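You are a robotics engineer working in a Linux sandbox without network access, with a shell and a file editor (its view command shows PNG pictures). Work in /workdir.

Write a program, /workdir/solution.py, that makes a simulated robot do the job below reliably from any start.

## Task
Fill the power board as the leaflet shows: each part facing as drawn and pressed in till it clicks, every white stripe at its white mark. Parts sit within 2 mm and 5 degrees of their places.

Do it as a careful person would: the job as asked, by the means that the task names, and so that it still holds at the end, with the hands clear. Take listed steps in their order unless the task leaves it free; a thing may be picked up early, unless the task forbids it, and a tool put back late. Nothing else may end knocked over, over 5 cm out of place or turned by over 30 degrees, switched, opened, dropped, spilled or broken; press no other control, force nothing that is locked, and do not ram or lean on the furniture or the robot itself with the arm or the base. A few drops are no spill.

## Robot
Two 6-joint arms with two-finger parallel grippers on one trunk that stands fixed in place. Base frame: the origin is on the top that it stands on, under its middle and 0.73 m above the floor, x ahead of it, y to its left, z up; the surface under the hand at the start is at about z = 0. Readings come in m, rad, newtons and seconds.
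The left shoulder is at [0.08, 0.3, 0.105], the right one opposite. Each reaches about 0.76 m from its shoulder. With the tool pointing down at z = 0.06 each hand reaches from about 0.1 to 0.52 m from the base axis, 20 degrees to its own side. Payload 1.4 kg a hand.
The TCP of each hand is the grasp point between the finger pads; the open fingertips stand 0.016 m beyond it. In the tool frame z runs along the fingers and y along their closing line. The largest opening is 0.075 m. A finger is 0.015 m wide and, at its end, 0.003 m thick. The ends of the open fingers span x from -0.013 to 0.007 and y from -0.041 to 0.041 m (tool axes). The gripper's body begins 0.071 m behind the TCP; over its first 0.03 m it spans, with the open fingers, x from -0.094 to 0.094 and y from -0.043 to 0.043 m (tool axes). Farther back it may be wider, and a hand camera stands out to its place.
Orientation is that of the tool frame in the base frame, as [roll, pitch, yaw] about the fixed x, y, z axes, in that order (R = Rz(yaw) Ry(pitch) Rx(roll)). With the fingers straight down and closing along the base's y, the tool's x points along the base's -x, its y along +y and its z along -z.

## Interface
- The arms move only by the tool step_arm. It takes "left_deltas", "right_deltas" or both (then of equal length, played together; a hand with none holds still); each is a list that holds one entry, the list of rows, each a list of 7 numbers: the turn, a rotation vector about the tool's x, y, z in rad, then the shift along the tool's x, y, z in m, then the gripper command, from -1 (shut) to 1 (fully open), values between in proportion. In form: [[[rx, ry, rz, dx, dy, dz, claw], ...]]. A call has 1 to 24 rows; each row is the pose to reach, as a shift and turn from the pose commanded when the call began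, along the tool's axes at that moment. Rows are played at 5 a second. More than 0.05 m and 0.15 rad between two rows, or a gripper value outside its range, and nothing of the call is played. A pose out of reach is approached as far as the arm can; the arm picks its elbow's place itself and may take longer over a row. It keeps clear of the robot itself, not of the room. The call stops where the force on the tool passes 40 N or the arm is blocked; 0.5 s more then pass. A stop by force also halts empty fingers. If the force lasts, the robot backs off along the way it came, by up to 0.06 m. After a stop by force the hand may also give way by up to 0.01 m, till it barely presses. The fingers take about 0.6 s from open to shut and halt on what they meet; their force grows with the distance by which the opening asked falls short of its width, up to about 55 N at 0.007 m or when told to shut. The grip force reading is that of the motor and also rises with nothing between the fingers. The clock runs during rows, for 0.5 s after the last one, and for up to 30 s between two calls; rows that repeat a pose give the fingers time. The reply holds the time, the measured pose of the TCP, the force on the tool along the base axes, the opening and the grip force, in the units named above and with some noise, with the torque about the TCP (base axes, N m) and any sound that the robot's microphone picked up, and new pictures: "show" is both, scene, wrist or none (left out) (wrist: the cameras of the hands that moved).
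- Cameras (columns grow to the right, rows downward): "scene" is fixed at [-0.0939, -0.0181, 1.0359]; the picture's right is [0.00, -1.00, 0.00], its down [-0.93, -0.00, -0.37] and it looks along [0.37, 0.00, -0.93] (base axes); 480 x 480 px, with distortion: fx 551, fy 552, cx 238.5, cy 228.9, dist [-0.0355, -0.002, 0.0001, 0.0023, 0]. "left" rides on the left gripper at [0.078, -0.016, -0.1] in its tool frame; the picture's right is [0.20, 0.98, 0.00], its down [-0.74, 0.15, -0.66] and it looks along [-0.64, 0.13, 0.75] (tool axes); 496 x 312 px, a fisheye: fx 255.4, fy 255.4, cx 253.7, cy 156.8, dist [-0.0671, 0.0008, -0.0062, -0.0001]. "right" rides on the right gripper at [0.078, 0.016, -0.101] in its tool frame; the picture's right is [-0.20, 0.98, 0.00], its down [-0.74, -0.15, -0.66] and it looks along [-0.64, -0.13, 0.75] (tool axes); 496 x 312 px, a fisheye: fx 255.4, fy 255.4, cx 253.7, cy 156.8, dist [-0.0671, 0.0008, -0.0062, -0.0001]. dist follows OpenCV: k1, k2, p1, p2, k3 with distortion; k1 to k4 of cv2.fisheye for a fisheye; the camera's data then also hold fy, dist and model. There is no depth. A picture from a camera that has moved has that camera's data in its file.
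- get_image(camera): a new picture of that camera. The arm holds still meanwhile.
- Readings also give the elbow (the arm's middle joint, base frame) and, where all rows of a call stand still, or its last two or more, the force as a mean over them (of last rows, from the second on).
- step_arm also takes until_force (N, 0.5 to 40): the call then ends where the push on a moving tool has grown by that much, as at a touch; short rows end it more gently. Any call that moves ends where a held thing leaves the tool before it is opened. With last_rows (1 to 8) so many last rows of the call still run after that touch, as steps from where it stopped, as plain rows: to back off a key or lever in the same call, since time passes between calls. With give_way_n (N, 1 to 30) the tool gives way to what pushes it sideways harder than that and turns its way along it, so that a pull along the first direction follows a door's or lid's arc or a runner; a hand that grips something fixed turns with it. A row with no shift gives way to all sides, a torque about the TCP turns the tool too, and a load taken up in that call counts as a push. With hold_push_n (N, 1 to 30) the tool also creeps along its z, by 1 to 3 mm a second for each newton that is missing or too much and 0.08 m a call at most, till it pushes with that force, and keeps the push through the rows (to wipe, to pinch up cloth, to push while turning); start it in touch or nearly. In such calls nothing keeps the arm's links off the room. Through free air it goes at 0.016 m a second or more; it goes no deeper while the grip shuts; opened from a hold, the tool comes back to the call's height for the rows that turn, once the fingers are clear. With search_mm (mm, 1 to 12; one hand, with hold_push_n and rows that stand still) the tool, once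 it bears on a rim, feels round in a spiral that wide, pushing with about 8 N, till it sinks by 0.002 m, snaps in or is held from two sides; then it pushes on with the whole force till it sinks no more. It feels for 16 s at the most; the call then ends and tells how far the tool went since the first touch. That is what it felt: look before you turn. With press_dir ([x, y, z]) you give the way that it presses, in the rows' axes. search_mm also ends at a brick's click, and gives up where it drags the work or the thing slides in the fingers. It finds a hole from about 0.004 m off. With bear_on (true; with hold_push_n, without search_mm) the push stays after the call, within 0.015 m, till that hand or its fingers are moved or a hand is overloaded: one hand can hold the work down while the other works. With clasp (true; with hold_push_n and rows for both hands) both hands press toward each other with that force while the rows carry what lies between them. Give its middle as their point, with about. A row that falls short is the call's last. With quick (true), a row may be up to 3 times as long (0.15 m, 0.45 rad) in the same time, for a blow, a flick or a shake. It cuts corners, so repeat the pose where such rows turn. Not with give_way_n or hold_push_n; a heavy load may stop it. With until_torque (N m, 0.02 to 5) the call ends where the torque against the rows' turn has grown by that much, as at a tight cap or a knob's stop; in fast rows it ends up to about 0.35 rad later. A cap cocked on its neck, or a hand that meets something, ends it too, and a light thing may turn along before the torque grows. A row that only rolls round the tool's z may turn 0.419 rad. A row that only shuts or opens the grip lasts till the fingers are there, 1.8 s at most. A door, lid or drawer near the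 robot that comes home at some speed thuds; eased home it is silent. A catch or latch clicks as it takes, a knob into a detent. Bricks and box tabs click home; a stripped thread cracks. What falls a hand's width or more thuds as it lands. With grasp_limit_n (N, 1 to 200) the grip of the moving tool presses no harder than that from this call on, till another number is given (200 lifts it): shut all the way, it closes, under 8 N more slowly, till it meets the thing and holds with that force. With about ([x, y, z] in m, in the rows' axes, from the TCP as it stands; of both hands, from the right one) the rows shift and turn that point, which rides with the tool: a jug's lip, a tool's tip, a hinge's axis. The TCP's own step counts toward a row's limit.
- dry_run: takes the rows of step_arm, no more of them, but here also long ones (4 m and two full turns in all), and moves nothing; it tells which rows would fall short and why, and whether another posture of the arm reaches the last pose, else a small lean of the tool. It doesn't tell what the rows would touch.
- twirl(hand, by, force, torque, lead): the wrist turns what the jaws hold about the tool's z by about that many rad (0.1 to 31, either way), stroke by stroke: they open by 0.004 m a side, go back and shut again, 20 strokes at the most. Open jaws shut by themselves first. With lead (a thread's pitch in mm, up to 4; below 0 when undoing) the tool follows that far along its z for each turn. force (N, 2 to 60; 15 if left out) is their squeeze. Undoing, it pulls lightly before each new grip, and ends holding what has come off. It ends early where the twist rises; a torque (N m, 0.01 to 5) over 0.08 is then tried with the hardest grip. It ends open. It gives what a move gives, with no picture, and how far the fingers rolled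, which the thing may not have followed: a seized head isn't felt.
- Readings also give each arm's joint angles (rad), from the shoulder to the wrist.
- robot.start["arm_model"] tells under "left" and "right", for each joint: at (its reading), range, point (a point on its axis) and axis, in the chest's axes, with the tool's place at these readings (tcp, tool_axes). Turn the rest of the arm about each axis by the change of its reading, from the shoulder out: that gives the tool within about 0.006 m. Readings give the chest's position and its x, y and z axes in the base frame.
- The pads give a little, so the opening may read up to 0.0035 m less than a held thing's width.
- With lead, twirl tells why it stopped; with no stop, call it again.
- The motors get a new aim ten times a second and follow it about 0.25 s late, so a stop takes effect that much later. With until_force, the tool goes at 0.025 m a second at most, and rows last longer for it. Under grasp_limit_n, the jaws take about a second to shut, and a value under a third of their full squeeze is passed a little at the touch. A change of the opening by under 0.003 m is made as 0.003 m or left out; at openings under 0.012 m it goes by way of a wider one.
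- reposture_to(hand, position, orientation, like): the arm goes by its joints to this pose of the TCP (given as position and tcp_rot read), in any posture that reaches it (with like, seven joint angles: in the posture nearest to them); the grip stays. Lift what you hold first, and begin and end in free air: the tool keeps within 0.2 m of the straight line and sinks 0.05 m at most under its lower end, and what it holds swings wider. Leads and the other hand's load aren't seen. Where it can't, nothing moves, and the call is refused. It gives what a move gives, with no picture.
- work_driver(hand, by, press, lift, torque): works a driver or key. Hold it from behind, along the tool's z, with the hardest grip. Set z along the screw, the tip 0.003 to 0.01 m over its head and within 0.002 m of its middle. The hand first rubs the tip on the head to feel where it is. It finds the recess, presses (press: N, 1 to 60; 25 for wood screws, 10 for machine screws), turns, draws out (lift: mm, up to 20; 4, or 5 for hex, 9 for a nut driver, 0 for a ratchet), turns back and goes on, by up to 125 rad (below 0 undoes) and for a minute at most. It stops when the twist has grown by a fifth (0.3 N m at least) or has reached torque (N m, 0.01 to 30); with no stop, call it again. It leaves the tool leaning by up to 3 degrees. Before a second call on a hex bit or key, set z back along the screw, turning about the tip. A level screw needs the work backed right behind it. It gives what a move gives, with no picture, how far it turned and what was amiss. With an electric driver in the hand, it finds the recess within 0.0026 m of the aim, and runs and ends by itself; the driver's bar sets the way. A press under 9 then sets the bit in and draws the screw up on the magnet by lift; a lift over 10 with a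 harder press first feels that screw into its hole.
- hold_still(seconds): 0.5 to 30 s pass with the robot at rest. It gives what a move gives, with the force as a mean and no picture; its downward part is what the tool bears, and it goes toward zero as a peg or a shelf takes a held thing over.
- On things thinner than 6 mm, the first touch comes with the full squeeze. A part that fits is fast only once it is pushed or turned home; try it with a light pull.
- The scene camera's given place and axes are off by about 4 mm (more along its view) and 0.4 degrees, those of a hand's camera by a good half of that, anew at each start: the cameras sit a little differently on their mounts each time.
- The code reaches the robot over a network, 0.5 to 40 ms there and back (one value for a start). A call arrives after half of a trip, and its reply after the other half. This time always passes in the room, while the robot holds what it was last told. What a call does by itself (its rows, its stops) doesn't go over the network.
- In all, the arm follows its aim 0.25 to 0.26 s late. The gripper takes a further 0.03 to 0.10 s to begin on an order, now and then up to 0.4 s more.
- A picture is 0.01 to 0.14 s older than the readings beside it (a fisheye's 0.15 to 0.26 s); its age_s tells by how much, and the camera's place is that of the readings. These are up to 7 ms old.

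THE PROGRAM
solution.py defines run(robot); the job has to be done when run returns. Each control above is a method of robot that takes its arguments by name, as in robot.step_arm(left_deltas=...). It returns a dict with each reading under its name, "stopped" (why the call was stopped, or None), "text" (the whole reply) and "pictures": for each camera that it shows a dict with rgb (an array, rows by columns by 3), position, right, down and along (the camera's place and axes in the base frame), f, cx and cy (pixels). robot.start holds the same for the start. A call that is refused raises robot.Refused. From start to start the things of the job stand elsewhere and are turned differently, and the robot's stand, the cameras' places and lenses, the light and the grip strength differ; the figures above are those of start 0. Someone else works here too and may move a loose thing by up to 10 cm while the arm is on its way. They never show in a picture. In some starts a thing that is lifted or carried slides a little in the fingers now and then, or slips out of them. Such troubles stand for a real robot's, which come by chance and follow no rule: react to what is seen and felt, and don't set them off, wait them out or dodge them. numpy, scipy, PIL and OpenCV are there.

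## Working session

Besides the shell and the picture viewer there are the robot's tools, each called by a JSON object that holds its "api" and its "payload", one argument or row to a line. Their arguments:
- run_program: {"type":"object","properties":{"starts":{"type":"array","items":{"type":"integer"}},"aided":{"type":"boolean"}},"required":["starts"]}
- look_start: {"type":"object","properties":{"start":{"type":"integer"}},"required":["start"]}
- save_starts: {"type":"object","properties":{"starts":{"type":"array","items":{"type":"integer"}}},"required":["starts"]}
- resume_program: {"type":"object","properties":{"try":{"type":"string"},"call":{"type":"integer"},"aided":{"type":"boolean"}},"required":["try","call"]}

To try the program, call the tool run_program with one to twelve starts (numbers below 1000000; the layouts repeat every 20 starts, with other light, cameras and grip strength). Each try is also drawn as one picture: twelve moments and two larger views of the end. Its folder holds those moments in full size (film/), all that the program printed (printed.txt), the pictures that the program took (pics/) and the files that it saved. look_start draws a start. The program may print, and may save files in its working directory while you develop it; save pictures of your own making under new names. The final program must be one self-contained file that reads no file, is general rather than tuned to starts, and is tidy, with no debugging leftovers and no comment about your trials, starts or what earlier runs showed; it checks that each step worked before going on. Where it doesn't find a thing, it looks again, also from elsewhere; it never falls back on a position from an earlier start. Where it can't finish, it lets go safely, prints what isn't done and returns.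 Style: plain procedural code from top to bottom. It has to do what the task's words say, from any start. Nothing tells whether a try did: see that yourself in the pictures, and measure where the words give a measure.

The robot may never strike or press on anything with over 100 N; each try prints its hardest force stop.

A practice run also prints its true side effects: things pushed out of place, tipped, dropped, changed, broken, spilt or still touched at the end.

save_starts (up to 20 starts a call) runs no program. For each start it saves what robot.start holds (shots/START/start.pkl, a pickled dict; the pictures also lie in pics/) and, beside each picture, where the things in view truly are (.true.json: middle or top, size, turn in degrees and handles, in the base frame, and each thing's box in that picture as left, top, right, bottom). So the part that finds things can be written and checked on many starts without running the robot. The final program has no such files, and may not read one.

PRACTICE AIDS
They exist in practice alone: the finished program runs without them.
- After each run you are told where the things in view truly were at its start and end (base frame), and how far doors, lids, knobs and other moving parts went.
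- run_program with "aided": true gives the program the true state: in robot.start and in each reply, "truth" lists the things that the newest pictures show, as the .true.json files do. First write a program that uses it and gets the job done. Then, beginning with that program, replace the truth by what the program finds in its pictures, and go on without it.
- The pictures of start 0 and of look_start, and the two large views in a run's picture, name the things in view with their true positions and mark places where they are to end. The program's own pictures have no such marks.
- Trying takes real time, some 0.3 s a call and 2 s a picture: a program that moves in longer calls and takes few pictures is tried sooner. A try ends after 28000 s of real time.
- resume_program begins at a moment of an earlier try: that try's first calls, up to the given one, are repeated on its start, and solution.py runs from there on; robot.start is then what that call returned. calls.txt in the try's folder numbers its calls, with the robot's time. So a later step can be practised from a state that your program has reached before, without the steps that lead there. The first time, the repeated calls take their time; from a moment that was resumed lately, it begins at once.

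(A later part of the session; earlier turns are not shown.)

```bash
cd /workdir && cmp solution.py v/lib_043.py && cmp solution.py lib.py && wc -l solution.py && ls
```

```text
2714 solution.py
__pycache__
an1.py
ba.py
ba2.py
build.py
cal1.pkl
cal1.py
cal2.pkl
cal2.py
cal3.py
cal4.pkl
cam.py
carve.py
crops.py
dev.py
dev_old.py
drv.py
drv_bias.py
drv_check.py
drv_jam.py
drv_probe.py
drv_resume.py
drv_short.py
drv_skip.py
dry.py
dry2.py
dry3.py
ed.py
exp_insert.py
exset.py
exv.py
fake.py
fitdev.py
fits.pkl
fuses.py
fv.py
inerr.py
kin.py
lib.py
mfit.py
mosaic.png
nth.py
obs.pkl
obs.py
offl.py
ortho.py
pics
pk.py
plan1.py
plot.py
pmap.py
refits.py
rfv.py
runs
sheet.py
shots
show.py
sock.py
sol_stub.py
solution.py
src
start0
svy.py
t1.py
t10.py
t11.py
t12.py
t13.py
t14.py
t15.py
t16.py
t17.py
t2.py
t3.py
t4.py
t5.py
t6.py
t7.py
t8.py
t9.py
tr.sh
truth.py
two.sh
v
```

{"api": "run_program", "payload": {
  "starts": [258,240,241,242,243,245]
}}

```text
start 258: the program ran to its end; ended at 1707 s after 1119 calls; force stops 0; side effects: none; picture: runs/043_start258/film.png
truly, at the start (base frame, m): striped capacitor middle [0.292, 0.563, 0.018], turned 41.0 degrees; striped capacitor middle [0.512, 0.182, 0.017], turned -175.0 degrees; board relay middle [0.157, 0.465, 0.008], turned -136.0 degrees; board relay middle [0.226, 0.158, 0.008], turned -74.0 degrees; ring choke middle [0.174, 0.322, 0.008], turned 78.0 degrees; finned rectifier middle [0.15, 0.171, 0.013], turned 20.0 degrees; board transformer middle [0.149, 0.082, 0.022], turned 41.0 degrees; terminal block middle [0.494, 0.007, 0.008], turned 60.0 degrees; cartridge fuse middle [0.472, 0.273, 0.005], turned 48.0 degrees; cartridge fuse middle [0.177, -0.047, 0.005], turned 76.0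 degrees; control card middle [0.506, -0.107, 0.006], turned 160.0 degrees; fan rotor middle [0.395, -0.365, 0.012], turned -90.0 degrees; fan housing middle [0.36, -0.205, 0.021], turned -90.0 degrees; pink parts pad middle [0.35, 0.405, 0.006], turned -90.0 degrees; push rivet middle [0.24, -0.307, 0.014], turned -90.0 degrees; push rivet middle [0.24, -0.262, 0.014], turned -90.0 degrees
truly, at the end (base frame, m): striped capacitor middle [0.399, 0.283, 0.043], turned -90.0 degrees; striped capacitor middle [0.399, 0.238, 0.043], turned -90.0 degrees; striped capacitor middle [0.399, 0.193, 0.043], turned -90.0 degrees; board relay middle [0.297, 0.244, 0.029], turned -90.0 degrees; board relay middle [0.297, 0.287, 0.029], turned -90.0 degrees; ring choke middle [0.348, 0.208, 0.034], turned -90.0 degrees; finned rectifier middle [0.4, 0.128, 0.038], turned -90.0 degrees; board transformer middle [0.346, 0.275, 0.037], turned -91.0 degrees; terminal block middle [0.295, 0.122, 0.028], turned -91.0 degrees; cartridge fuse middle [0.316, 0.188, 0.029], turned 90.0 degrees; cartridge fuse middle [0.289, 0.188, 0.029], turned 90.0 degrees; control card middle [0.337, 0.134, 0.044], turned -90.0 degrees; shaft cap middle [0.27, -0.39, 0.006], turned -90.0 degrees; pink parts pad middle [0.35, 0.405, 0.006], turned -90.0 degrees; finger guard middle [0.35, -0.515, 0.014], turned -90.0 degrees; fan rotor middle [0.395, -0.365, 0.012], turned -90.0 degrees
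A step was broken off: the capacitor has slipped out of the fingers
Every part has clicked into its place.

start 240: the program ran to its end; ended at 1479 s after 958 calls; force stops 0; side effects: none; picture: runs/043_start240/film.png
truly, at the start (base frame, m): striped capacitor middle [0.519, 0.27, 0.018], turned 100.0 degrees; striped capacitor middle [0.243, 0.341, 0.018], turned -178.0 degrees; striped capacitor middle [0.388, 0.305, 0.018], turned 48.0 degrees; board relay middle [0.465, 0.085, 0.008], turned -165.0 degrees; board relay middle [0.235, 0.142, 0.008], turned -107.0 degrees; ring choke middle [0.47, -0.06, 0.008], turned -154.0 degrees; finned rectifier middle [0.359, -0.29, 0.016], turned 151.0 degrees; board transformer middle [0.496, -0.326, 0.022], turned 3.0 degrees; terminal block middle [0.163, -0.032, 0.008], turned 64.0 degrees; cartridge fuse middle [0.206, -0.041, 0.005], turned 95.0 degrees; cartridge fuse middle [0.135, -0.192, 0.005], turned 118.0 degrees; control card middle [0.166, -0.116, 0.006], turned -45.0 degrees; gas nozzle middle [0.36, 0.4, 0.039], turned -90.0 degrees; pink parts pad middle [0.363, 0.187, 0.006], turned -94.0 degrees; grey parts pad middle [0.35, -0.205, 0.011], turned -90.0 degrees; fan housing middle [0.36, -0.405, 0.021], turned -90.0 degrees
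truly, at the end (base frame, m): striped capacitor middle [0.399, 0.038, 0.043], turned -90.0 degrees; striped capacitor middle [0.399, -0.007, 0.043], turned -90.0 degrees; striped capacitor middle [0.399, 0.083, 0.043], turned -90.0 degrees; board relay middle [0.297, 0.087, 0.029], turned -90.0 degrees; board relay middle [0.297, 0.045, 0.029], turned -90.0 degrees; ring choke middle [0.348, 0.008, 0.034], turned -90.0 degrees; finned rectifier middle [0.4, -0.072, 0.038], turned -90.0 degrees; board transformer middle [0.346, 0.075, 0.037], turned -91.0 degrees; terminal block middle [0.295, -0.078, 0.028], turned -90.0 degrees; cartridge fuse middle [0.289, -0.012, 0.029], turned 90.0 degrees; cartridge fuse middle [0.316, -0.012, 0.029], turned 90.0 degrees; control card middle [0.337, -0.066, 0.044], turned -90.0 degrees; gas nozzle middle [0.36, 0.4, 0.039], turned -90.0 degrees; copper contact tip middle [0.26, 0.455, 0.021], turned -90.0 degrees; push rivet middle [0.24, -0.417, 0.014], turned -90.0 degrees; fan housing middle [0.36, -0.405, 0.021], turned -90.0 degrees
A step was broken off: the capacitor has slipped out of the fingers
Every part has clicked into its place.

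start 241: the program ran to its end; ended at 1887 s after 1200 calls; force stops 0; side effects: none; picture: runs/043_start241/film.png
truly, at the start (base frame, m): striped capacitor middle [0.246, 0.125, 0.018], turned -151.0 degrees; striped capacitor middle [0.405, 0.138, 0.018], turned -82.0 degrees; striped capacitor middle [0.5, -0.094, 0.018], turned -42.0 degrees; board relay middle [0.242, -0.255, 0.008], turned 117.0 degrees; board relay middle [0.113, -0.045, 0.008], turned -50.0 degrees; ring choke middle [0.173, -0.254, 0.008], turned -97.0 degrees; finned rectifier middle [0.499, -0.508, 0.013], turned -16.0 degrees; board transformer middle [0.323, -0.488, 0.019], turned -5.0 degrees; terminal block middle [0.195, -0.341, 0.008], turned 57.0 degrees; cartridge fuse middle [0.476, -0.147, 0.005], turned 34.0 degrees; cartridge fuse middle [0.224, -0.148, 0.005], turned 156.0 degrees; control card middle [0.463, -0.294, 0.006], turned 154.0 degrees; gas nozzle middle [0.36, 0.2, 0.039], turned -90.0 degrees; grey parts pad middle [0.35, -0.405, 0.011], turned -90.0 degrees; copper contact tip middle [0.26, 0.255, 0.021], turned -90.0 degrees; contact tip rack middle [0.26, 0.255, 0.006], turned -90.0 degrees
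truly, at the end (base frame, m): striped capacitor middle [0.399, -0.162, 0.043], turned -90.0 degrees; striped capacitor middle [0.399, -0.117, 0.043], turned -90.0 degrees; striped capacitor middle [0.399, -0.207, 0.043], turned -90.0 degrees; board relay middle [0.297, -0.156, 0.029], turned -90.0 degrees; board relay middle [0.297, -0.113, 0.029], turned -90.0 degrees; ring choke middle [0.348, -0.192, 0.034], turned 90.0 degrees; finned rectifier middle [0.4, -0.272, 0.038], turned -90.0 degrees; board transformer middle [0.346, -0.125, 0.037], turned -90.0 degrees; terminal block middle [0.295, -0.278, 0.028], turned -89.0 degrees; cartridge fuse middle [0.289, -0.211, 0.029], turned -90.0 degrees; cartridge fuse middle [0.316, -0.212, 0.029], turned 90.0 degrees; control card middle [0.337, -0.266, 0.044], turned -90.0 degrees; gas diffuser middle [0.26, 0.4, 0.011], turned -90.0 degrees; grey parts pad middle [0.35, -0.405, 0.011], turned -90.0 degrees; push rivet middle [0.24, -0.572, 0.014], turned -90.0 degrees; copper contact tip middle [0.26, 0.255, 0.021], turned -90.0 degrees
A step was broken off: the choke has slipped out of the fingers
A step was broken off: the capacitor has slipped out of the fingers
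Every part has clicked into its place.

start 242: the program ran to its end; ended at 1556 s after 971 calls; force stops 0; side effects: none; picture: runs/043_start242/film.png
truly, at the start (base frame, m): striped capacitor middle [0.058, 0.123, 0.018], turned 173.0 degrees; striped capacitor middle [0.319, 0.362, 0.018], turned -11.0 degrees; striped capacitor middle [0.233, 0.357, 0.017], turned 2.0 degrees; board relay middle [0.431, 0.145, 0.008], turned -176.0 degrees; board relay middle [0.147, 0.145, 0.008], turned -21.0 degrees; ring choke middle [0.113, 0.065, 0.008], turned -111.0 degrees; finned rectifier middle [0.079, -0.076, 0.013], turned 133.0 degrees; board transformer middle [0.238, -0.256, 0.016], turned 175.0 degrees; terminal block middle [0.461, -0.238, 0.008], turned -3.0 degrees; cartridge fuse middle [0.218, -0.187, 0.017], turned -102.0 degrees; cartridge fuse middle [0.222, 0.181, 0.005], turned -12.0 degrees; control card middle [0.196, 0.048, 0.011], turned -138.0 degrees; fan housing middle [0.31, -0.355, 0.021], turned -90.0 degrees; pink parts pad middle [0.3, 0.255, 0.006], turned -90.0 degrees; gas nozzle middle [0.31, 0.45, 0.039], turned -90.0 degrees; grey parts pad middle [0.312, -0.139, 0.011], turned -94.0 degrees
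truly, at the end (base frame, m): striped capacitor middle [0.349, 0.043, 0.043], turned -90.0 degrees; striped capacitor middle [0.349, 0.088, 0.043], turned -90.0 degrees; striped capacitor middle [0.349, 0.133, 0.043], turned -90.0 degrees; board relay middle [0.247, 0.094, 0.029], turned -90.0 degrees; board relay middle [0.247, 0.137, 0.029], turned -90.0 degrees; ring choke middle [0.298, 0.058, 0.034], turned 91.0 degrees; finned rectifier middle [0.35, -0.022, 0.038], turned -90.0 degrees; board transformer middle [0.296, 0.125, 0.037], turned -90.0 degrees; terminal block middle [0.245, -0.028, 0.028], turned -90.0 degrees; cartridge fuse middle [0.266, 0.037, 0.029], turned -90.0 degrees; cartridge fuse middle [0.239, 0.038, 0.029], turned 90.0 degrees; control card middle [0.287, -0.016, 0.044], turned -90.0 degrees; gas nozzle middle [0.31, 0.45, 0.039], turned -90.0 degrees; fan housing middle [0.31, -0.355, 0.021], turned -90.0 degrees; push rivet middle [0.19, -0.412, 0.014], turned -90.0 degrees; push rivet middle [0.19, -0.457, 0.014], turned -90.0 degrees
Every part has clicked into its place.

start 243: the program ran to its end; ended at 1599 s after 975 calls; force stops 0; side effects: none; picture: runs/043_start243/film.png
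truly, at the start (base frame, m): striped capacitor middle [0.474, 0.431, 0.018], turned -116.0 degrees; striped capacitor middle [0.475, 0.177, 0.018], turned -20.0 degrees; striped capacitor middle [0.198, 0.132, 0.018], turned 17.0 degrees; board relay middle [0.492, 0.24, 0.008], turned -151.0 degrees; board relay middle [0.391, 0.406, 0.008], turned -13.0 degrees; ring choke middle [0.454, 0.106, 0.008], turned -69.0 degrees; finned rectifier middle [0.254, -0.202, 0.013], turned 176.0 degrees; board transformer middle [0.087, -0.094, 0.022], turned -114.0 degrees; terminal block middle [0.223, 0.049, 0.008], turned -114.0 degrees; cartridge fuse middle [0.276, -0.035, 0.005], turned 11.0 degrees; cartridge fuse middle [0.218, 0.229, 0.005], turned -70.0 degrees; control card middle [0.394, -0.132, 0.018], turned 123.0 degrees; fan housing middle [0.36, -0.305, 0.021], turned -90.0 degrees; pink parts pad middle [0.35, 0.305, 0.006], turned -90.0 degrees; push rivet middle [0.24, -0.272, 0.014], turned -90.0 degrees; push rivet middle [0.24, -0.317, 0.014], turned -90.0 degrees
truly, at the end (base frame, m): striped capacitor middle [0.399, 0.138, 0.043], turned -90.0 degrees; striped capacitor middle [0.399, 0.093, 0.043], turned -90.0 degrees; striped capacitor middle [0.399, 0.183, 0.043], turned -90.0 degrees; board relay middle [0.297, 0.187, 0.029], turned -90.0 degrees; board relay middle [0.297, 0.144, 0.029], turned -90.0 degrees; ring choke middle [0.348, 0.108, 0.034], turned -90.0 degrees; finned rectifier middle [0.4, 0.028, 0.038], turned -90.0 degrees; board transformer middle [0.346, 0.175, 0.037], turned -91.0 degrees; terminal block middle [0.295, 0.022, 0.028], turned -89.0 degrees; cartridge fuse middle [0.289, 0.088, 0.029], turned 90.0 degrees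; cartridge fuse middle [0.316, 0.089, 0.029], turned -90.0 degrees; control card middle [0.337, 0.034, 0.044], turned -90.0 degrees; push rivet middle [0.24, -0.407, 0.014], turned -90.0 degrees; push rivet middle [0.24, -0.362, 0.014], turned -90.0 degrees; shaft cap middle [0.27, -0.49, 0.006], turned -90.0 degrees; rivet rack middle [0.24, -0.34, 0.008], turned -90.0 degrees
A step was broken off: the capacitor has slipped out of the fingers
A step was broken off: the capacitor has slipped out of the fingers
Every part has clicked into its place.

start 245: the program ran to its end; ended at 1811 s after 1199 calls; force stops 0; side effects: none; picture: runs/043_start245/film.png
truly, at the start (base frame, m): striped capacitor middle [0.2, 0.14, 0.018], turned -99.0 degrees; striped capacitor middle [0.503, 0.092, 0.018], turned 127.0 degrees; striped capacitor middle [0.348, 0.305, 0.018], turned 139.0 degrees; board relay middle [0.509, 0.267, 0.008], turned -119.0 degrees; board relay middle [0.471, 0.019, 0.008], turned -179.0 degrees; ring choke middle [0.258, 0.148, 0.028], turned -119.0 degrees; finned rectifier middle [0.16, -0.22, 0.013], turned -138.0 degrees; board transformer middle [0.462, -0.305, 0.022], turned -134.0 degrees; terminal block middle [0.209, 0.0, 0.008], turned -141.0 degrees; cartridge fuse middle [0.255, 0.023, 0.005], turned 88.0 degrees; cartridge fuse middle [0.382, -0.302, 0.005], turned -40.0 degrees; control card middle [0.183, -0.091, 0.006], turned 166.0 degrees; gas nozzle middle [0.36, 0.4, 0.039], turned -90.0 degrees; pink parts pad middle [0.346, 0.207, 0.006], turned -93.0 degrees; grey parts pad middle [0.35, -0.205, 0.011], turned -90.0 degrees; fan housing middle [0.36, -0.405, 0.021], turned -90.0 degrees
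truly, at the end (base frame, m): striped capacitor middle [0.399, 0.083, 0.043], turned -90.0 degrees; striped capacitor middle [0.399, -0.007, 0.043], turned -90.0 degrees; striped capacitor middle [0.399, 0.038, 0.043], turned -90.0 degrees; board relay middle [0.297, 0.044, 0.029], turned -90.0 degrees; board relay middle [0.297, 0.087, 0.029], turned -90.0 degrees; ring choke middle [0.348, 0.008, 0.034], turned -91.0 degrees; finned rectifier middle [0.4, -0.072, 0.038], turned -90.0 degrees; board transformer middle [0.346, 0.075, 0.037], turned -91.0 degrees; terminal block middle [0.295, -0.078, 0.028], turned -89.0 degrees; cartridge fuse middle [0.289, -0.012, 0.029], turned 90.0 degrees; cartridge fuse middle [0.316, -0.012, 0.029], turned -90.0 degrees; control card middle [0.337, -0.066, 0.044], turned -90.0 degrees; gas nozzle middle [0.36, 0.4, 0.039], turned -90.0 degrees; copper contact tip middle [0.26, 0.455, 0.021], turned -90.0 degrees; fan housing middle [0.36, -0.405, 0.021], turned -90.0 degrees; push rivet middle [0.24, -0.417, 0.014], turned -90.0 degrees
Every part has clicked into its place.
```

```bash
cd /workdir && for s in 258 240 241 242 243 245; do echo "== $s"; cat runs/043_start$s/printed.txt; done
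```

```text
== 258
A step was broken off: the capacitor has slipped out of the fingers
Every part has clicked into its place.
== 240
A step was broken off: the capacitor has slipped out of the fingers
Every part has clicked into its place.
== 241
A step was broken off: the choke has slipped out of the fingers
A step was broken off: the capacitor has slipped out of the fingers
Every part has clicked into its place.
== 242
Every part has clicked into its place.
== 243
A step was broken off: the capacitor has slipped out of the fingers
A step was broken off: the capacitor has slipped out of the fingers
Every part has clicked into its place.
== 245
Every part has clicked into its place.
```

View /workdir/runs/043_start258/film.png

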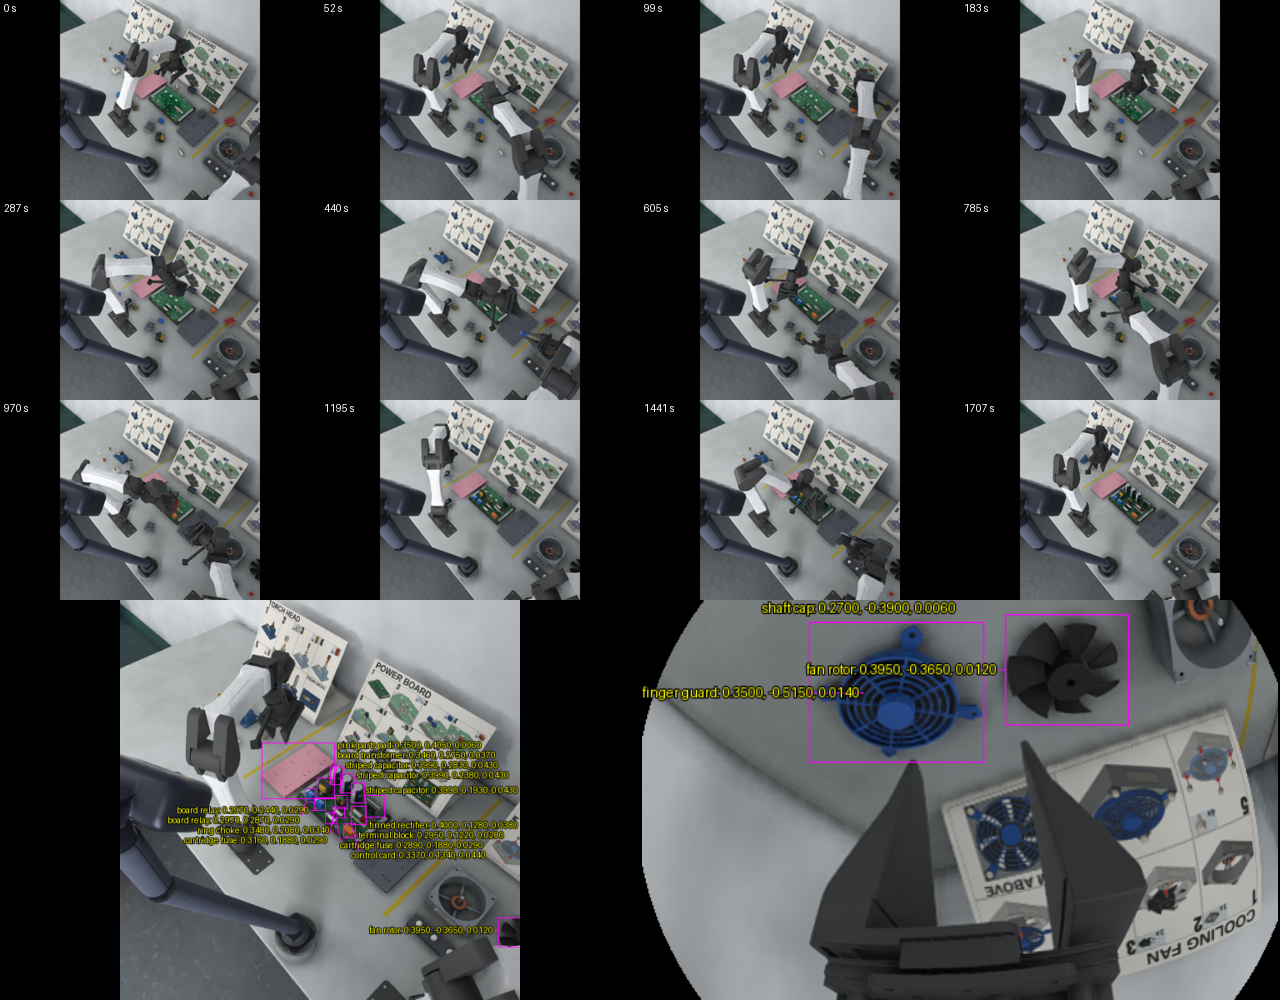

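{"api": "run_program", "payload": {
  "starts": [251,253,254,244,257]
}}

```text
start 251: the program ran to its end; ended at 6 s after 13 calls; force stops 0; side effects: none; picture: runs/044_start251/film.png
truly, at the start (base frame, m): striped capacitor middle [0.449, 0.23, 0.022], turned -43.0 degrees; striped capacitor middle [0.443, 0.42, 0.018], turned -163.0 degrees; striped capacitor middle [0.195, 0.338, 0.018], turned 116.0 degrees; board relay middle [0.188, 0.147, 0.008], turned 161.0 degrees; board relay middle [0.235, 0.239, 0.012], turned -77.0 degrees; ring choke middle [0.244, 0.026, 0.008], turned 42.0 degrees; finned rectifier middle [0.188, -0.174, 0.013], turned -168.0 degrees; board transformer middle [0.16, 0.009, 0.022], turned -91.0 degrees; terminal block middle [0.204, -0.052, 0.008], turned -163.0 degrees; cartridge fuse middle [0.289, -0.207, 0.005], turned -75.0 degrees; cartridge fuse middle [0.513, -0.203, 0.005], turned -108.0 degrees; control card middle [0.446, 0.134, 0.011], turned 19.0 degrees; fan housing middle [0.36, -0.305, 0.021], turned -90.0 degrees; pink parts pad middle [0.35, 0.305, 0.006], turned -90.0 degrees; push rivet middle [0.24, -0.272, 0.014], turned -90.0 degrees; push rivet middle [0.24, -0.317, 0.014], turned -90.0 degrees
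truly, at the end (base frame, m): striped capacitor middle [0.449, 0.23, 0.022], turned -43.0 degrees; striped capacitor middle [0.443, 0.42, 0.018], turned -163.0 degrees; striped capacitor middle [0.195, 0.338, 0.018], turned 116.0 degrees; board relay middle [0.188, 0.147, 0.008], turned 161.0 degrees; board relay middle [0.235, 0.239, 0.012], turned -77.0 degrees; ring choke middle [0.244, 0.026, 0.008], turned 42.0 degrees; board transformer middle [0.16, 0.009, 0.022], turned -91.0 degrees; terminal block middle [0.204, -0.052, 0.008], turned -163.0 degrees; cartridge fuse middle [0.289, -0.207, 0.005], turned -75.0 degrees; cartridge fuse middle [0.513, -0.203, 0.005], turned -108.0 degrees; control card middle [0.446, 0.134, 0.011], turned 19.0 degrees; push rivet middle [0.24, -0.407, 0.014], turned -90.0 degrees; gas nozzle middle [0.36, 0.5, 0.039], turned -90.0 degrees; push rivet middle [0.24, -0.362, 0.014], turned -90.0 degrees; shaft cap middle [0.27, -0.49, 0.006], turned -90.0 degrees; rivet rack middle [0.24, -0.34, 0.008], turned -90.0 degrees
Not fitted: fuse, fuse, relay, relay, terminal block, choke, transformer, control card, rectifier, capacitor, capacitor, capacitor

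start 253: the program ran to its end; ended at 2006 s after 1330 calls; force stops 0; side effects: none; picture: runs/044_start253/film.png
truly, at the start (base frame, m): striped capacitor middle [0.452, 0.328, 0.018], turned 166.0 degrees; striped capacitor middle [0.162, 0.268, 0.018], turned 171.0 degrees; striped capacitor middle [0.131, 0.056, 0.018], turned 119.0 degrees; board relay middle [0.198, -0.025, 0.008], turned -171.0 degrees; board relay middle [0.477, -0.082, 0.008], turned -165.0 degrees; ring choke middle [0.185, 0.148, 0.008], turned 117.0 degrees; finned rectifier middle [0.236, -0.096, 0.013], turned 143.0 degrees; board transformer middle [0.225, -0.195, 0.022], turned 67.0 degrees; terminal block middle [0.545, -0.306, 0.008], turned -157.0 degrees; cartridge fuse middle [0.487, -0.24, 0.017], turned 125.0 degrees; cartridge fuse middle [0.217, -0.295, 0.005], turned -58.0 degrees; control card middle [0.343, -0.299, 0.006], turned -96.0 degrees; gas nozzle middle [0.36, 0.4, 0.039], turned -90.0 degrees; pink parts pad middle [0.35, 0.205, 0.006], turned -90.0 degrees; grey parts pad middle [0.399, -0.195, 0.011], turned -88.0 degrees; fan housing middle [0.36, -0.405, 0.021], turned -90.0 degrees
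truly, at the end (base frame, m): striped capacitor middle [0.399, 0.038, 0.043], turned -90.0 degrees; striped capacitor middle [0.399, -0.007, 0.044], turned -90.0 degrees; striped capacitor middle [0.399, 0.083, 0.043], turned -90.0 degrees; board relay middle [0.297, 0.044, 0.029], turned -90.0 degrees; board relay middle [0.297, 0.087, 0.029], turned -90.0 degrees; ring choke middle [0.348, 0.008, 0.034], turned 91.0 degrees; finned rectifier middle [0.4, -0.072, 0.038], turned -90.0 degrees; board transformer middle [0.346, 0.075, 0.037], turned -91.0 degrees; terminal block middle [0.295, -0.078, 0.028], turned -91.0 degrees; cartridge fuse middle [0.289, -0.012, 0.029], turned 90.0 degrees; cartridge fuse middle [0.316, -0.012, 0.029], turned -90.0 degrees; control card middle [0.337, -0.066, 0.044], turned -90.0 degrees; gas nozzle middle [0.36, 0.4, 0.039], turned -90.0 degrees; copper contact tip middle [0.26, 0.455, 0.021], turned -90.0 degrees; push rivet middle [0.24, -0.417, 0.014], turned -90.0 degrees; fan housing middle [0.36, -0.405, 0.021], turned -90.0 degrees
Every part has clicked into its place.

start 254: the program ran to its end; ended at 1723 s after 1110 calls; force stops 0; side effects: none; picture: runs/044_start254/film.png
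truly, at the start (base frame, m): striped capacitor middle [0.444, 0.237, 0.018], turned -40.0 degrees; striped capacitor middle [0.157, -0.07, 0.018], turned 85.0 degrees; striped capacitor middle [0.452, 0.031, 0.022], turned -58.0 degrees; board relay middle [0.327, 0.215, 0.008], turned 173.0 degrees; board relay middle [0.487, -0.065, 0.008], turned -119.0 degrees; ring choke middle [0.419, 0.128, 0.026], turned 44.0 degrees; finned rectifier middle [0.513, -0.367, 0.013], turned -78.0 degrees; board transformer middle [0.501, -0.141, 0.022], turned 89.0 degrees; terminal block middle [0.123, -0.173, 0.008], turned 117.0 degrees; cartridge fuse middle [0.219, -0.114, 0.005], turned -32.0 degrees; cartridge fuse middle [0.353, -0.415, 0.005], turned -154.0 degrees; control card middle [0.176, -0.28, 0.006], turned -159.0 degrees; gas nozzle middle [0.36, 0.3, 0.039], turned -90.0 degrees; grey parts pad middle [0.35, -0.305, 0.011], turned -90.0 degrees; copper contact tip middle [0.26, 0.355, 0.021], turned -90.0 degrees; contact tip rack middle [0.26, 0.355, 0.006], turned -90.0 degrees
truly, at the end (base frame, m): striped capacitor middle [0.399, -0.017, 0.043], turned -90.0 degrees; striped capacitor middle [0.399, -0.062, 0.043], turned -90.0 degrees; striped capacitor middle [0.399, -0.107, 0.043], turned -90.0 degrees; board relay middle [0.297, -0.013, 0.029], turned -90.0 degrees; board relay middle [0.297, -0.056, 0.029], turned -90.0 degrees; ring choke middle [0.348, -0.092, 0.034], turned 91.0 degrees; finned rectifier middle [0.4, -0.172, 0.038], turned -90.0 degrees; board transformer middle [0.346, -0.025, 0.037], turned -90.0 degrees; terminal block middle [0.295, -0.178, 0.028], turned -90.0 degrees; cartridge fuse middle [0.316, -0.112, 0.029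], turned -90.0 degrees; cartridge fuse middle [0.289, -0.112, 0.029], turned -90.0 degrees; control card middle [0.337, -0.166, 0.044], turned -90.0 degrees; copper contact tip middle [0.26, 0.355, 0.021], turned -90.0 degrees; push rivet middle [0.24, -0.472, 0.014], turned -90.0 degrees; contact tip rack middle [0.26, 0.355, 0.006], turned -90.0 degrees; gas diffuser middle [0.26, 0.5, 0.011], turned -90.0 degrees
A step was broken off: the transformer has slipped out of the fingers
Every part has clicked into its place.

start 244: the program ran to its end; ended at 1601 s after 1023 calls; force stops 0; side effects: none; picture: runs/044_start244/film.png
truly, at the start (base frame, m): striped capacitor middle [0.389, 0.51, 0.018], turned 89.0 degrees; striped capacitor middle [0.45, 0.336, 0.017], turned -37.0 degrees; striped capacitor middle [0.166, 0.146, 0.018], turned -113.0 degrees; board relay middle [0.349, 0.288, 0.017], turned 81.0 degrees; board relay middle [0.227, 0.506, 0.008], turned -9.0 degrees; ring choke middle [0.182, 0.295, 0.014], turned 29.0 degrees; finned rectifier middle [0.249, -0.142, 0.016], turned -126.0 degrees; board transformer middle [0.071, -0.124, 0.022], turned 62.0 degrees; terminal block middle [0.151, -0.039, 0.008], turned 176.0 degrees; cartridge fuse middle [0.156, 0.056, 0.005], turned 13.0 degrees; cartridge fuse middle [0.409, -0.176, 0.005], turned -22.0 degrees; control card middle [0.432, 0.058, 0.006], turned 121.0 degrees; fan housing middle [0.31, -0.255, 0.021], turned -90.0 degrees; pink parts pad middle [0.298, 0.361, 0.006], turned -88.0 degrees; fan rotor middle [0.345, -0.415, 0.012], turned -90.0 degrees; cooling fan leaflet middle [0.574, -0.42, 0.133], turned -90.0 degrees
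truly, at the end (base frame, m): striped capacitor middle [0.349, 0.143, 0.043], turned -90.0 degrees; striped capacitor middle [0.349, 0.188, 0.043], turned -90.0 degrees; striped capacitor middle [0.349, 0.233, 0.043], turned -90.0 degrees; board relay middle [0.247, 0.237, 0.029], turned -90.0 degrees; board relay middle [0.247, 0.194, 0.029], turned -90.0 degrees; ring choke middle [0.298, 0.158, 0.034], turned -88.0 degrees; finned rectifier middle [0.35, 0.078, 0.038], turned -90.0 degrees; board transformer middle [0.296, 0.225, 0.037], turned -90.0 degrees; terminal block middle [0.245, 0.072, 0.028], turned -89.0 degrees; cartridge fuse middle [0.266, 0.138, 0.029], turned 90.0 degrees; cartridge fuse middle [0.239, 0.138, 0.029], turned 90.0 degrees; control card middle [0.287, 0.084, 0.044], turned -90.0 degrees; fan rotor middle [0.345, -0.415, 0.012], turned -90.0 degrees; pink parts pad middle [0.298, 0.361, 0.006], turned -88.0 degrees; shaft cap middle [0.22, -0.44, 0.006], turned -90.0 degrees; gas nozzle middle [0.31, 0.55, 0.039], turned -90.0 degrees
Every part has clicked into its place.

start 257: the program ran to its end; ended at 1492 s after 952 calls; force stops 0; side effects: none; picture: runs/044_start257/film.png
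truly, at the start (base frame, m): striped capacitor middle [0.386, 0.227, 0.018], turned -163.0 degrees; striped capacitor middle [0.472, -0.037, 0.018], turned 1.0 degrees; striped capacitor middle [0.29, 0.261, 0.018], turned -179.0 degrees; board relay middle [0.133, 0.09, 0.008], turned 165.0 degrees; board relay middle [0.457, 0.025, 0.008], turned 153.0 degrees; ring choke middle [0.099, -0.031, 0.008], turned 84.0 degrees; finned rectifier middle [0.174, -0.391, 0.013], turned -62.0 degrees; board transformer middle [0.546, -0.388, 0.022], turned -72.0 degrees; terminal block middle [0.348, -0.406, 0.008], turned 160.0 degrees; cartridge fuse middle [0.204, -0.21, 0.005], turned -48.0 degrees; cartridge fuse middle [0.167, -0.052, 0.005], turned -49.0 degrees; control card middle [0.319, -0.264, 0.018], turned -34.0 degrees; gas nozzle middle [0.36, 0.3, 0.039], turned -90.0 degrees; grey parts pad middle [0.35, -0.305, 0.011], turned -90.0 degrees; copper contact tip middle [0.26, 0.355, 0.021], turned -90.0 degrees; contact tip rack middle [0.26, 0.355, 0.006], turned -90.0 degrees
truly, at the end (base frame, m): striped capacitor middle [0.399, -0.107, 0.043], turned -90.0 degrees; striped capacitor middle [0.399, -0.017, 0.043], turned -90.0 degrees; striped capacitor middle [0.399, -0.062, 0.043], turned -90.0 degrees; board relay middle [0.297, -0.013, 0.029], turned -90.0 degrees; board relay middle [0.297, -0.056, 0.029], turned -90.0 degrees; ring choke middle [0.348, -0.092, 0.034], turned 90.0 degrees; finned rectifier middle [0.4, -0.172, 0.038], turned -90.0 degrees; board transformer middle [0.346, -0.025, 0.037], turned -91.0 degrees; terminal block middle [0.295, -0.178, 0.028], turned -91.0 degrees; cartridge fuse middle [0.289, -0.113, 0.029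], turned -90.0 degrees; cartridge fuse middle [0.316, -0.112, 0.029], turned -90.0 degrees; control card middle [0.337, -0.166, 0.044], turned -90.0 degrees; copper contact tip middle [0.26, 0.355, 0.021], turned -90.0 degrees; push rivet middle [0.24, -0.472, 0.014], turned -90.0 degrees; contact tip rack middle [0.26, 0.355, 0.006], turned -90.0 degrees; gas diffuser middle [0.26, 0.5, 0.011], turned -90.0 degrees
Every part has clicked into its place.
```

```bash
cd /workdir && cat runs/044_start251/calls.txt | cut -c1-200; cat runs/044_start251/printed.txt; ls runs/044_start251/pics; grep -n "^def run" -A70 solution.py; grep -n "def find_board" -B2 -A75 solution.py
```

```text
1 0.8 s reposture_to
2 2.5 s step_arm
3 3.2 s reposture_to
4 5.0 s step_arm
5 5.0 s get_image
6 5.2 s get_image
7 5.3 s get_image
8 5.5 s get_image
9 5.6 s get_image
10 5.8 s get_image
11 5.9 s get_image
12 6.0 s get_image
13 6.2 s get_image
Not fitted: fuse, fuse, relay, relay, terminal block, choke, transformer, control card, rectifier, capacitor, capacitor, capacitor
000_left.json
000_left.png
000_right.json
000_right.png
000_scene.json
000_scene.png
005_scene.json
005_scene.png
006_scene.json
006_scene.png
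007_scene.json
007_scene.png
008_scene.json
008_scene.png
009_scene.json
009_scene.png
010_scene.json
010_scene.png
011_scene.json
011_scene.png
012_scene.json
012_scene.png
013_scene.json
013_scene.png
2703:def run(robot):
2704-    begin(robot)
2705-    if any(carefully(get_ready) for _ in range(3)):
2706-        for _ in range(3):
2707-            if not all(map(fill, empty_places())) or carefully(check_board):
2708-                break
2709-    if carefully(clear_away) is False:
2710-        carefully(clear_away)
2711-    if empty_places():
2712-        print("Not fitted:", ", ".join(PLACES[place][0] for place in empty_places()))
2713-    else:
2714-        print("Every part has clicked into its place.")
1497-
1498-
1499:def find_board():
1500-    """Finds the board roughly in the fixed camera's picture. Tells whether it is there."""
1501-    view = look("scene")
1502-    match, camera = print_search(view, inverse(board_pose()) @ view.camera, 300, np.arange(-3, 4) * 0.04, [0])
1503-    board = view.camera @ inverse(camera)
1504-    now.first_errors[:4] = *board[:2, 3], BOARD_TOP, np.arctan2(board[1, 0], board[0, 0])
1505-    set_errors(now.first_errors)
1506-    now.scene = register(view, camera, np.diag([0.008] * 3 + [0.008] * 3) ** 2)[0] if match > 0.5 else None
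1507-    return match > 0.5
1508-
1509-
1510-def learn_arm(hand):
1511-    """Looks at the board from several sides to learn how the arm and its camera err. Tells whether it has seen the board."""
1512-    marks, earlier, views = carry(board_pose(), np.array(MARKS) * [MM, MM, 0]), [], []
1513-    for _ in range(9):
1514-        G = vantage(hand, marks, np.ones(len(marks)), earlier)[0]
1515-        if G is not None and reach(hand, G):
1516-            earlier.append(true_joints(hand))
1517-            view = look(hand)
1518-            views += [Record(lens=view.lens, grey=view.grey)] * (view.marks >= 18)
1519-        if len(views) == 5:
1520-            find_fingertips(hand, views)
1521-            break
1522-    return len(views) > 1
1523-
1524-
1525-def sweep(spots, needs, most):
1526-    """Looks at the spots from one place after another, and gives the pictures one by one."""
1527-    for _ in range(most):
1528-        choices = [(*vantage(hand, spots, needs + 1e-6), hand) for hand in HANDS]
1529-        G, _, hand = max(choices, key=lambda choice: choice[1])
1530-        if G is None:
1531-            continue
1532-        quality = view_quality(hand, (G @ camera_mount(hand))[None], spots)[0]
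1533-        needs *= 1 - 0.4 * quality
1534-        park(OTHER[hand])
1535-        if reach(hand, G):
1536-            view = look(hand)
1537-            view.depth = depth_image(view, view.balls, foot_blocks())
1538-            needs *= 1 - 0.9 * quality * in_sight(view, carry(inverse(view.camera), spots))[1]
1539-            yield view
1540-
1541-
1542-# ---------------------------------------------------------------- finding the things
1543-
1544-# What gives each thing away: its paints, their height over the ground (mm), and how much fine pattern counts. The most striking come first.
1545-CUES = {"pink pad": (["pink"], 12, 0), "grey pad": (["slate"], 12, 0), "relay": (["blue"], 11, 0), "terminal block": (["orange"], 11, 0),
1546-        "control card": (["red"], 10, 0), "choke": (["winding"], 11, 0.5), "capacitor": (["navy"], 22, 0),
1547-        "transformer": (["yellow", "black"], 22, 0), "rectifier": (["metal"], 18, 1), "fuse": (["cream"], 7, 1)}
1548-
1549-# While things are missing, the arms keep this high over the whole bench.
1550-UNSEEN = block(np.eye(4), (0, -700, 0), (600, 700, 55))
1551-
1552-
1553-def on_ground(spots):
1554-    """The spots, set on the bench or on the pad or board that is there."""
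1555-    tops = [(board_pose(), (0.079, 0.121), BOARD_TOP)] + [(pose_of(t), t.model.high[:2], 0.012) for t in now.things if t.kind not in GRIPS]
1556-    return np.c_[spots[:, :2], np.max([top * (abs(carry(inverse(P), spots)[:, :2]) < half).all(1) for P, half, top in tops], 0)]
1557-
1558-
1559-def sharpness(view, spots):
1560-    """The pixels of the spots, and how well the picture shows each."""
1561-    points = carry(inverse(view.camera), spots)
1562-    pixels, seen = in_sight(view, points)
1563-    return pixels, seen * np.minimum(0.25 / np.linalg.norm(points, axis=1), 1.3) ** 2
1564-
1565-
1566-def hemmed_in(points):
1567-    """From 0 to 1, how hard the points lie against a fixture, whose edges can look like a part."""
1568-    return np.clip((0.007 - block_distances(np.insert(points + 0.003 * Z, 3, 0, -1), fixed_blocks()[1:])) / 0.004, 0, 1)
1569-
1570-
1571-def hints(views, kind):
1572-    """The spots at which the pictures agree most on a patch of this thing's paints, the likeliest first."""
1573-    step, (paints, height, pattern), size = 0.004, CUES[kind], model_of(kind).size
1574-    xs, ys = np.arange(-0.02, 0.66, step), now.errors[1] + np.arange(-0.48, 0.48, step)
```

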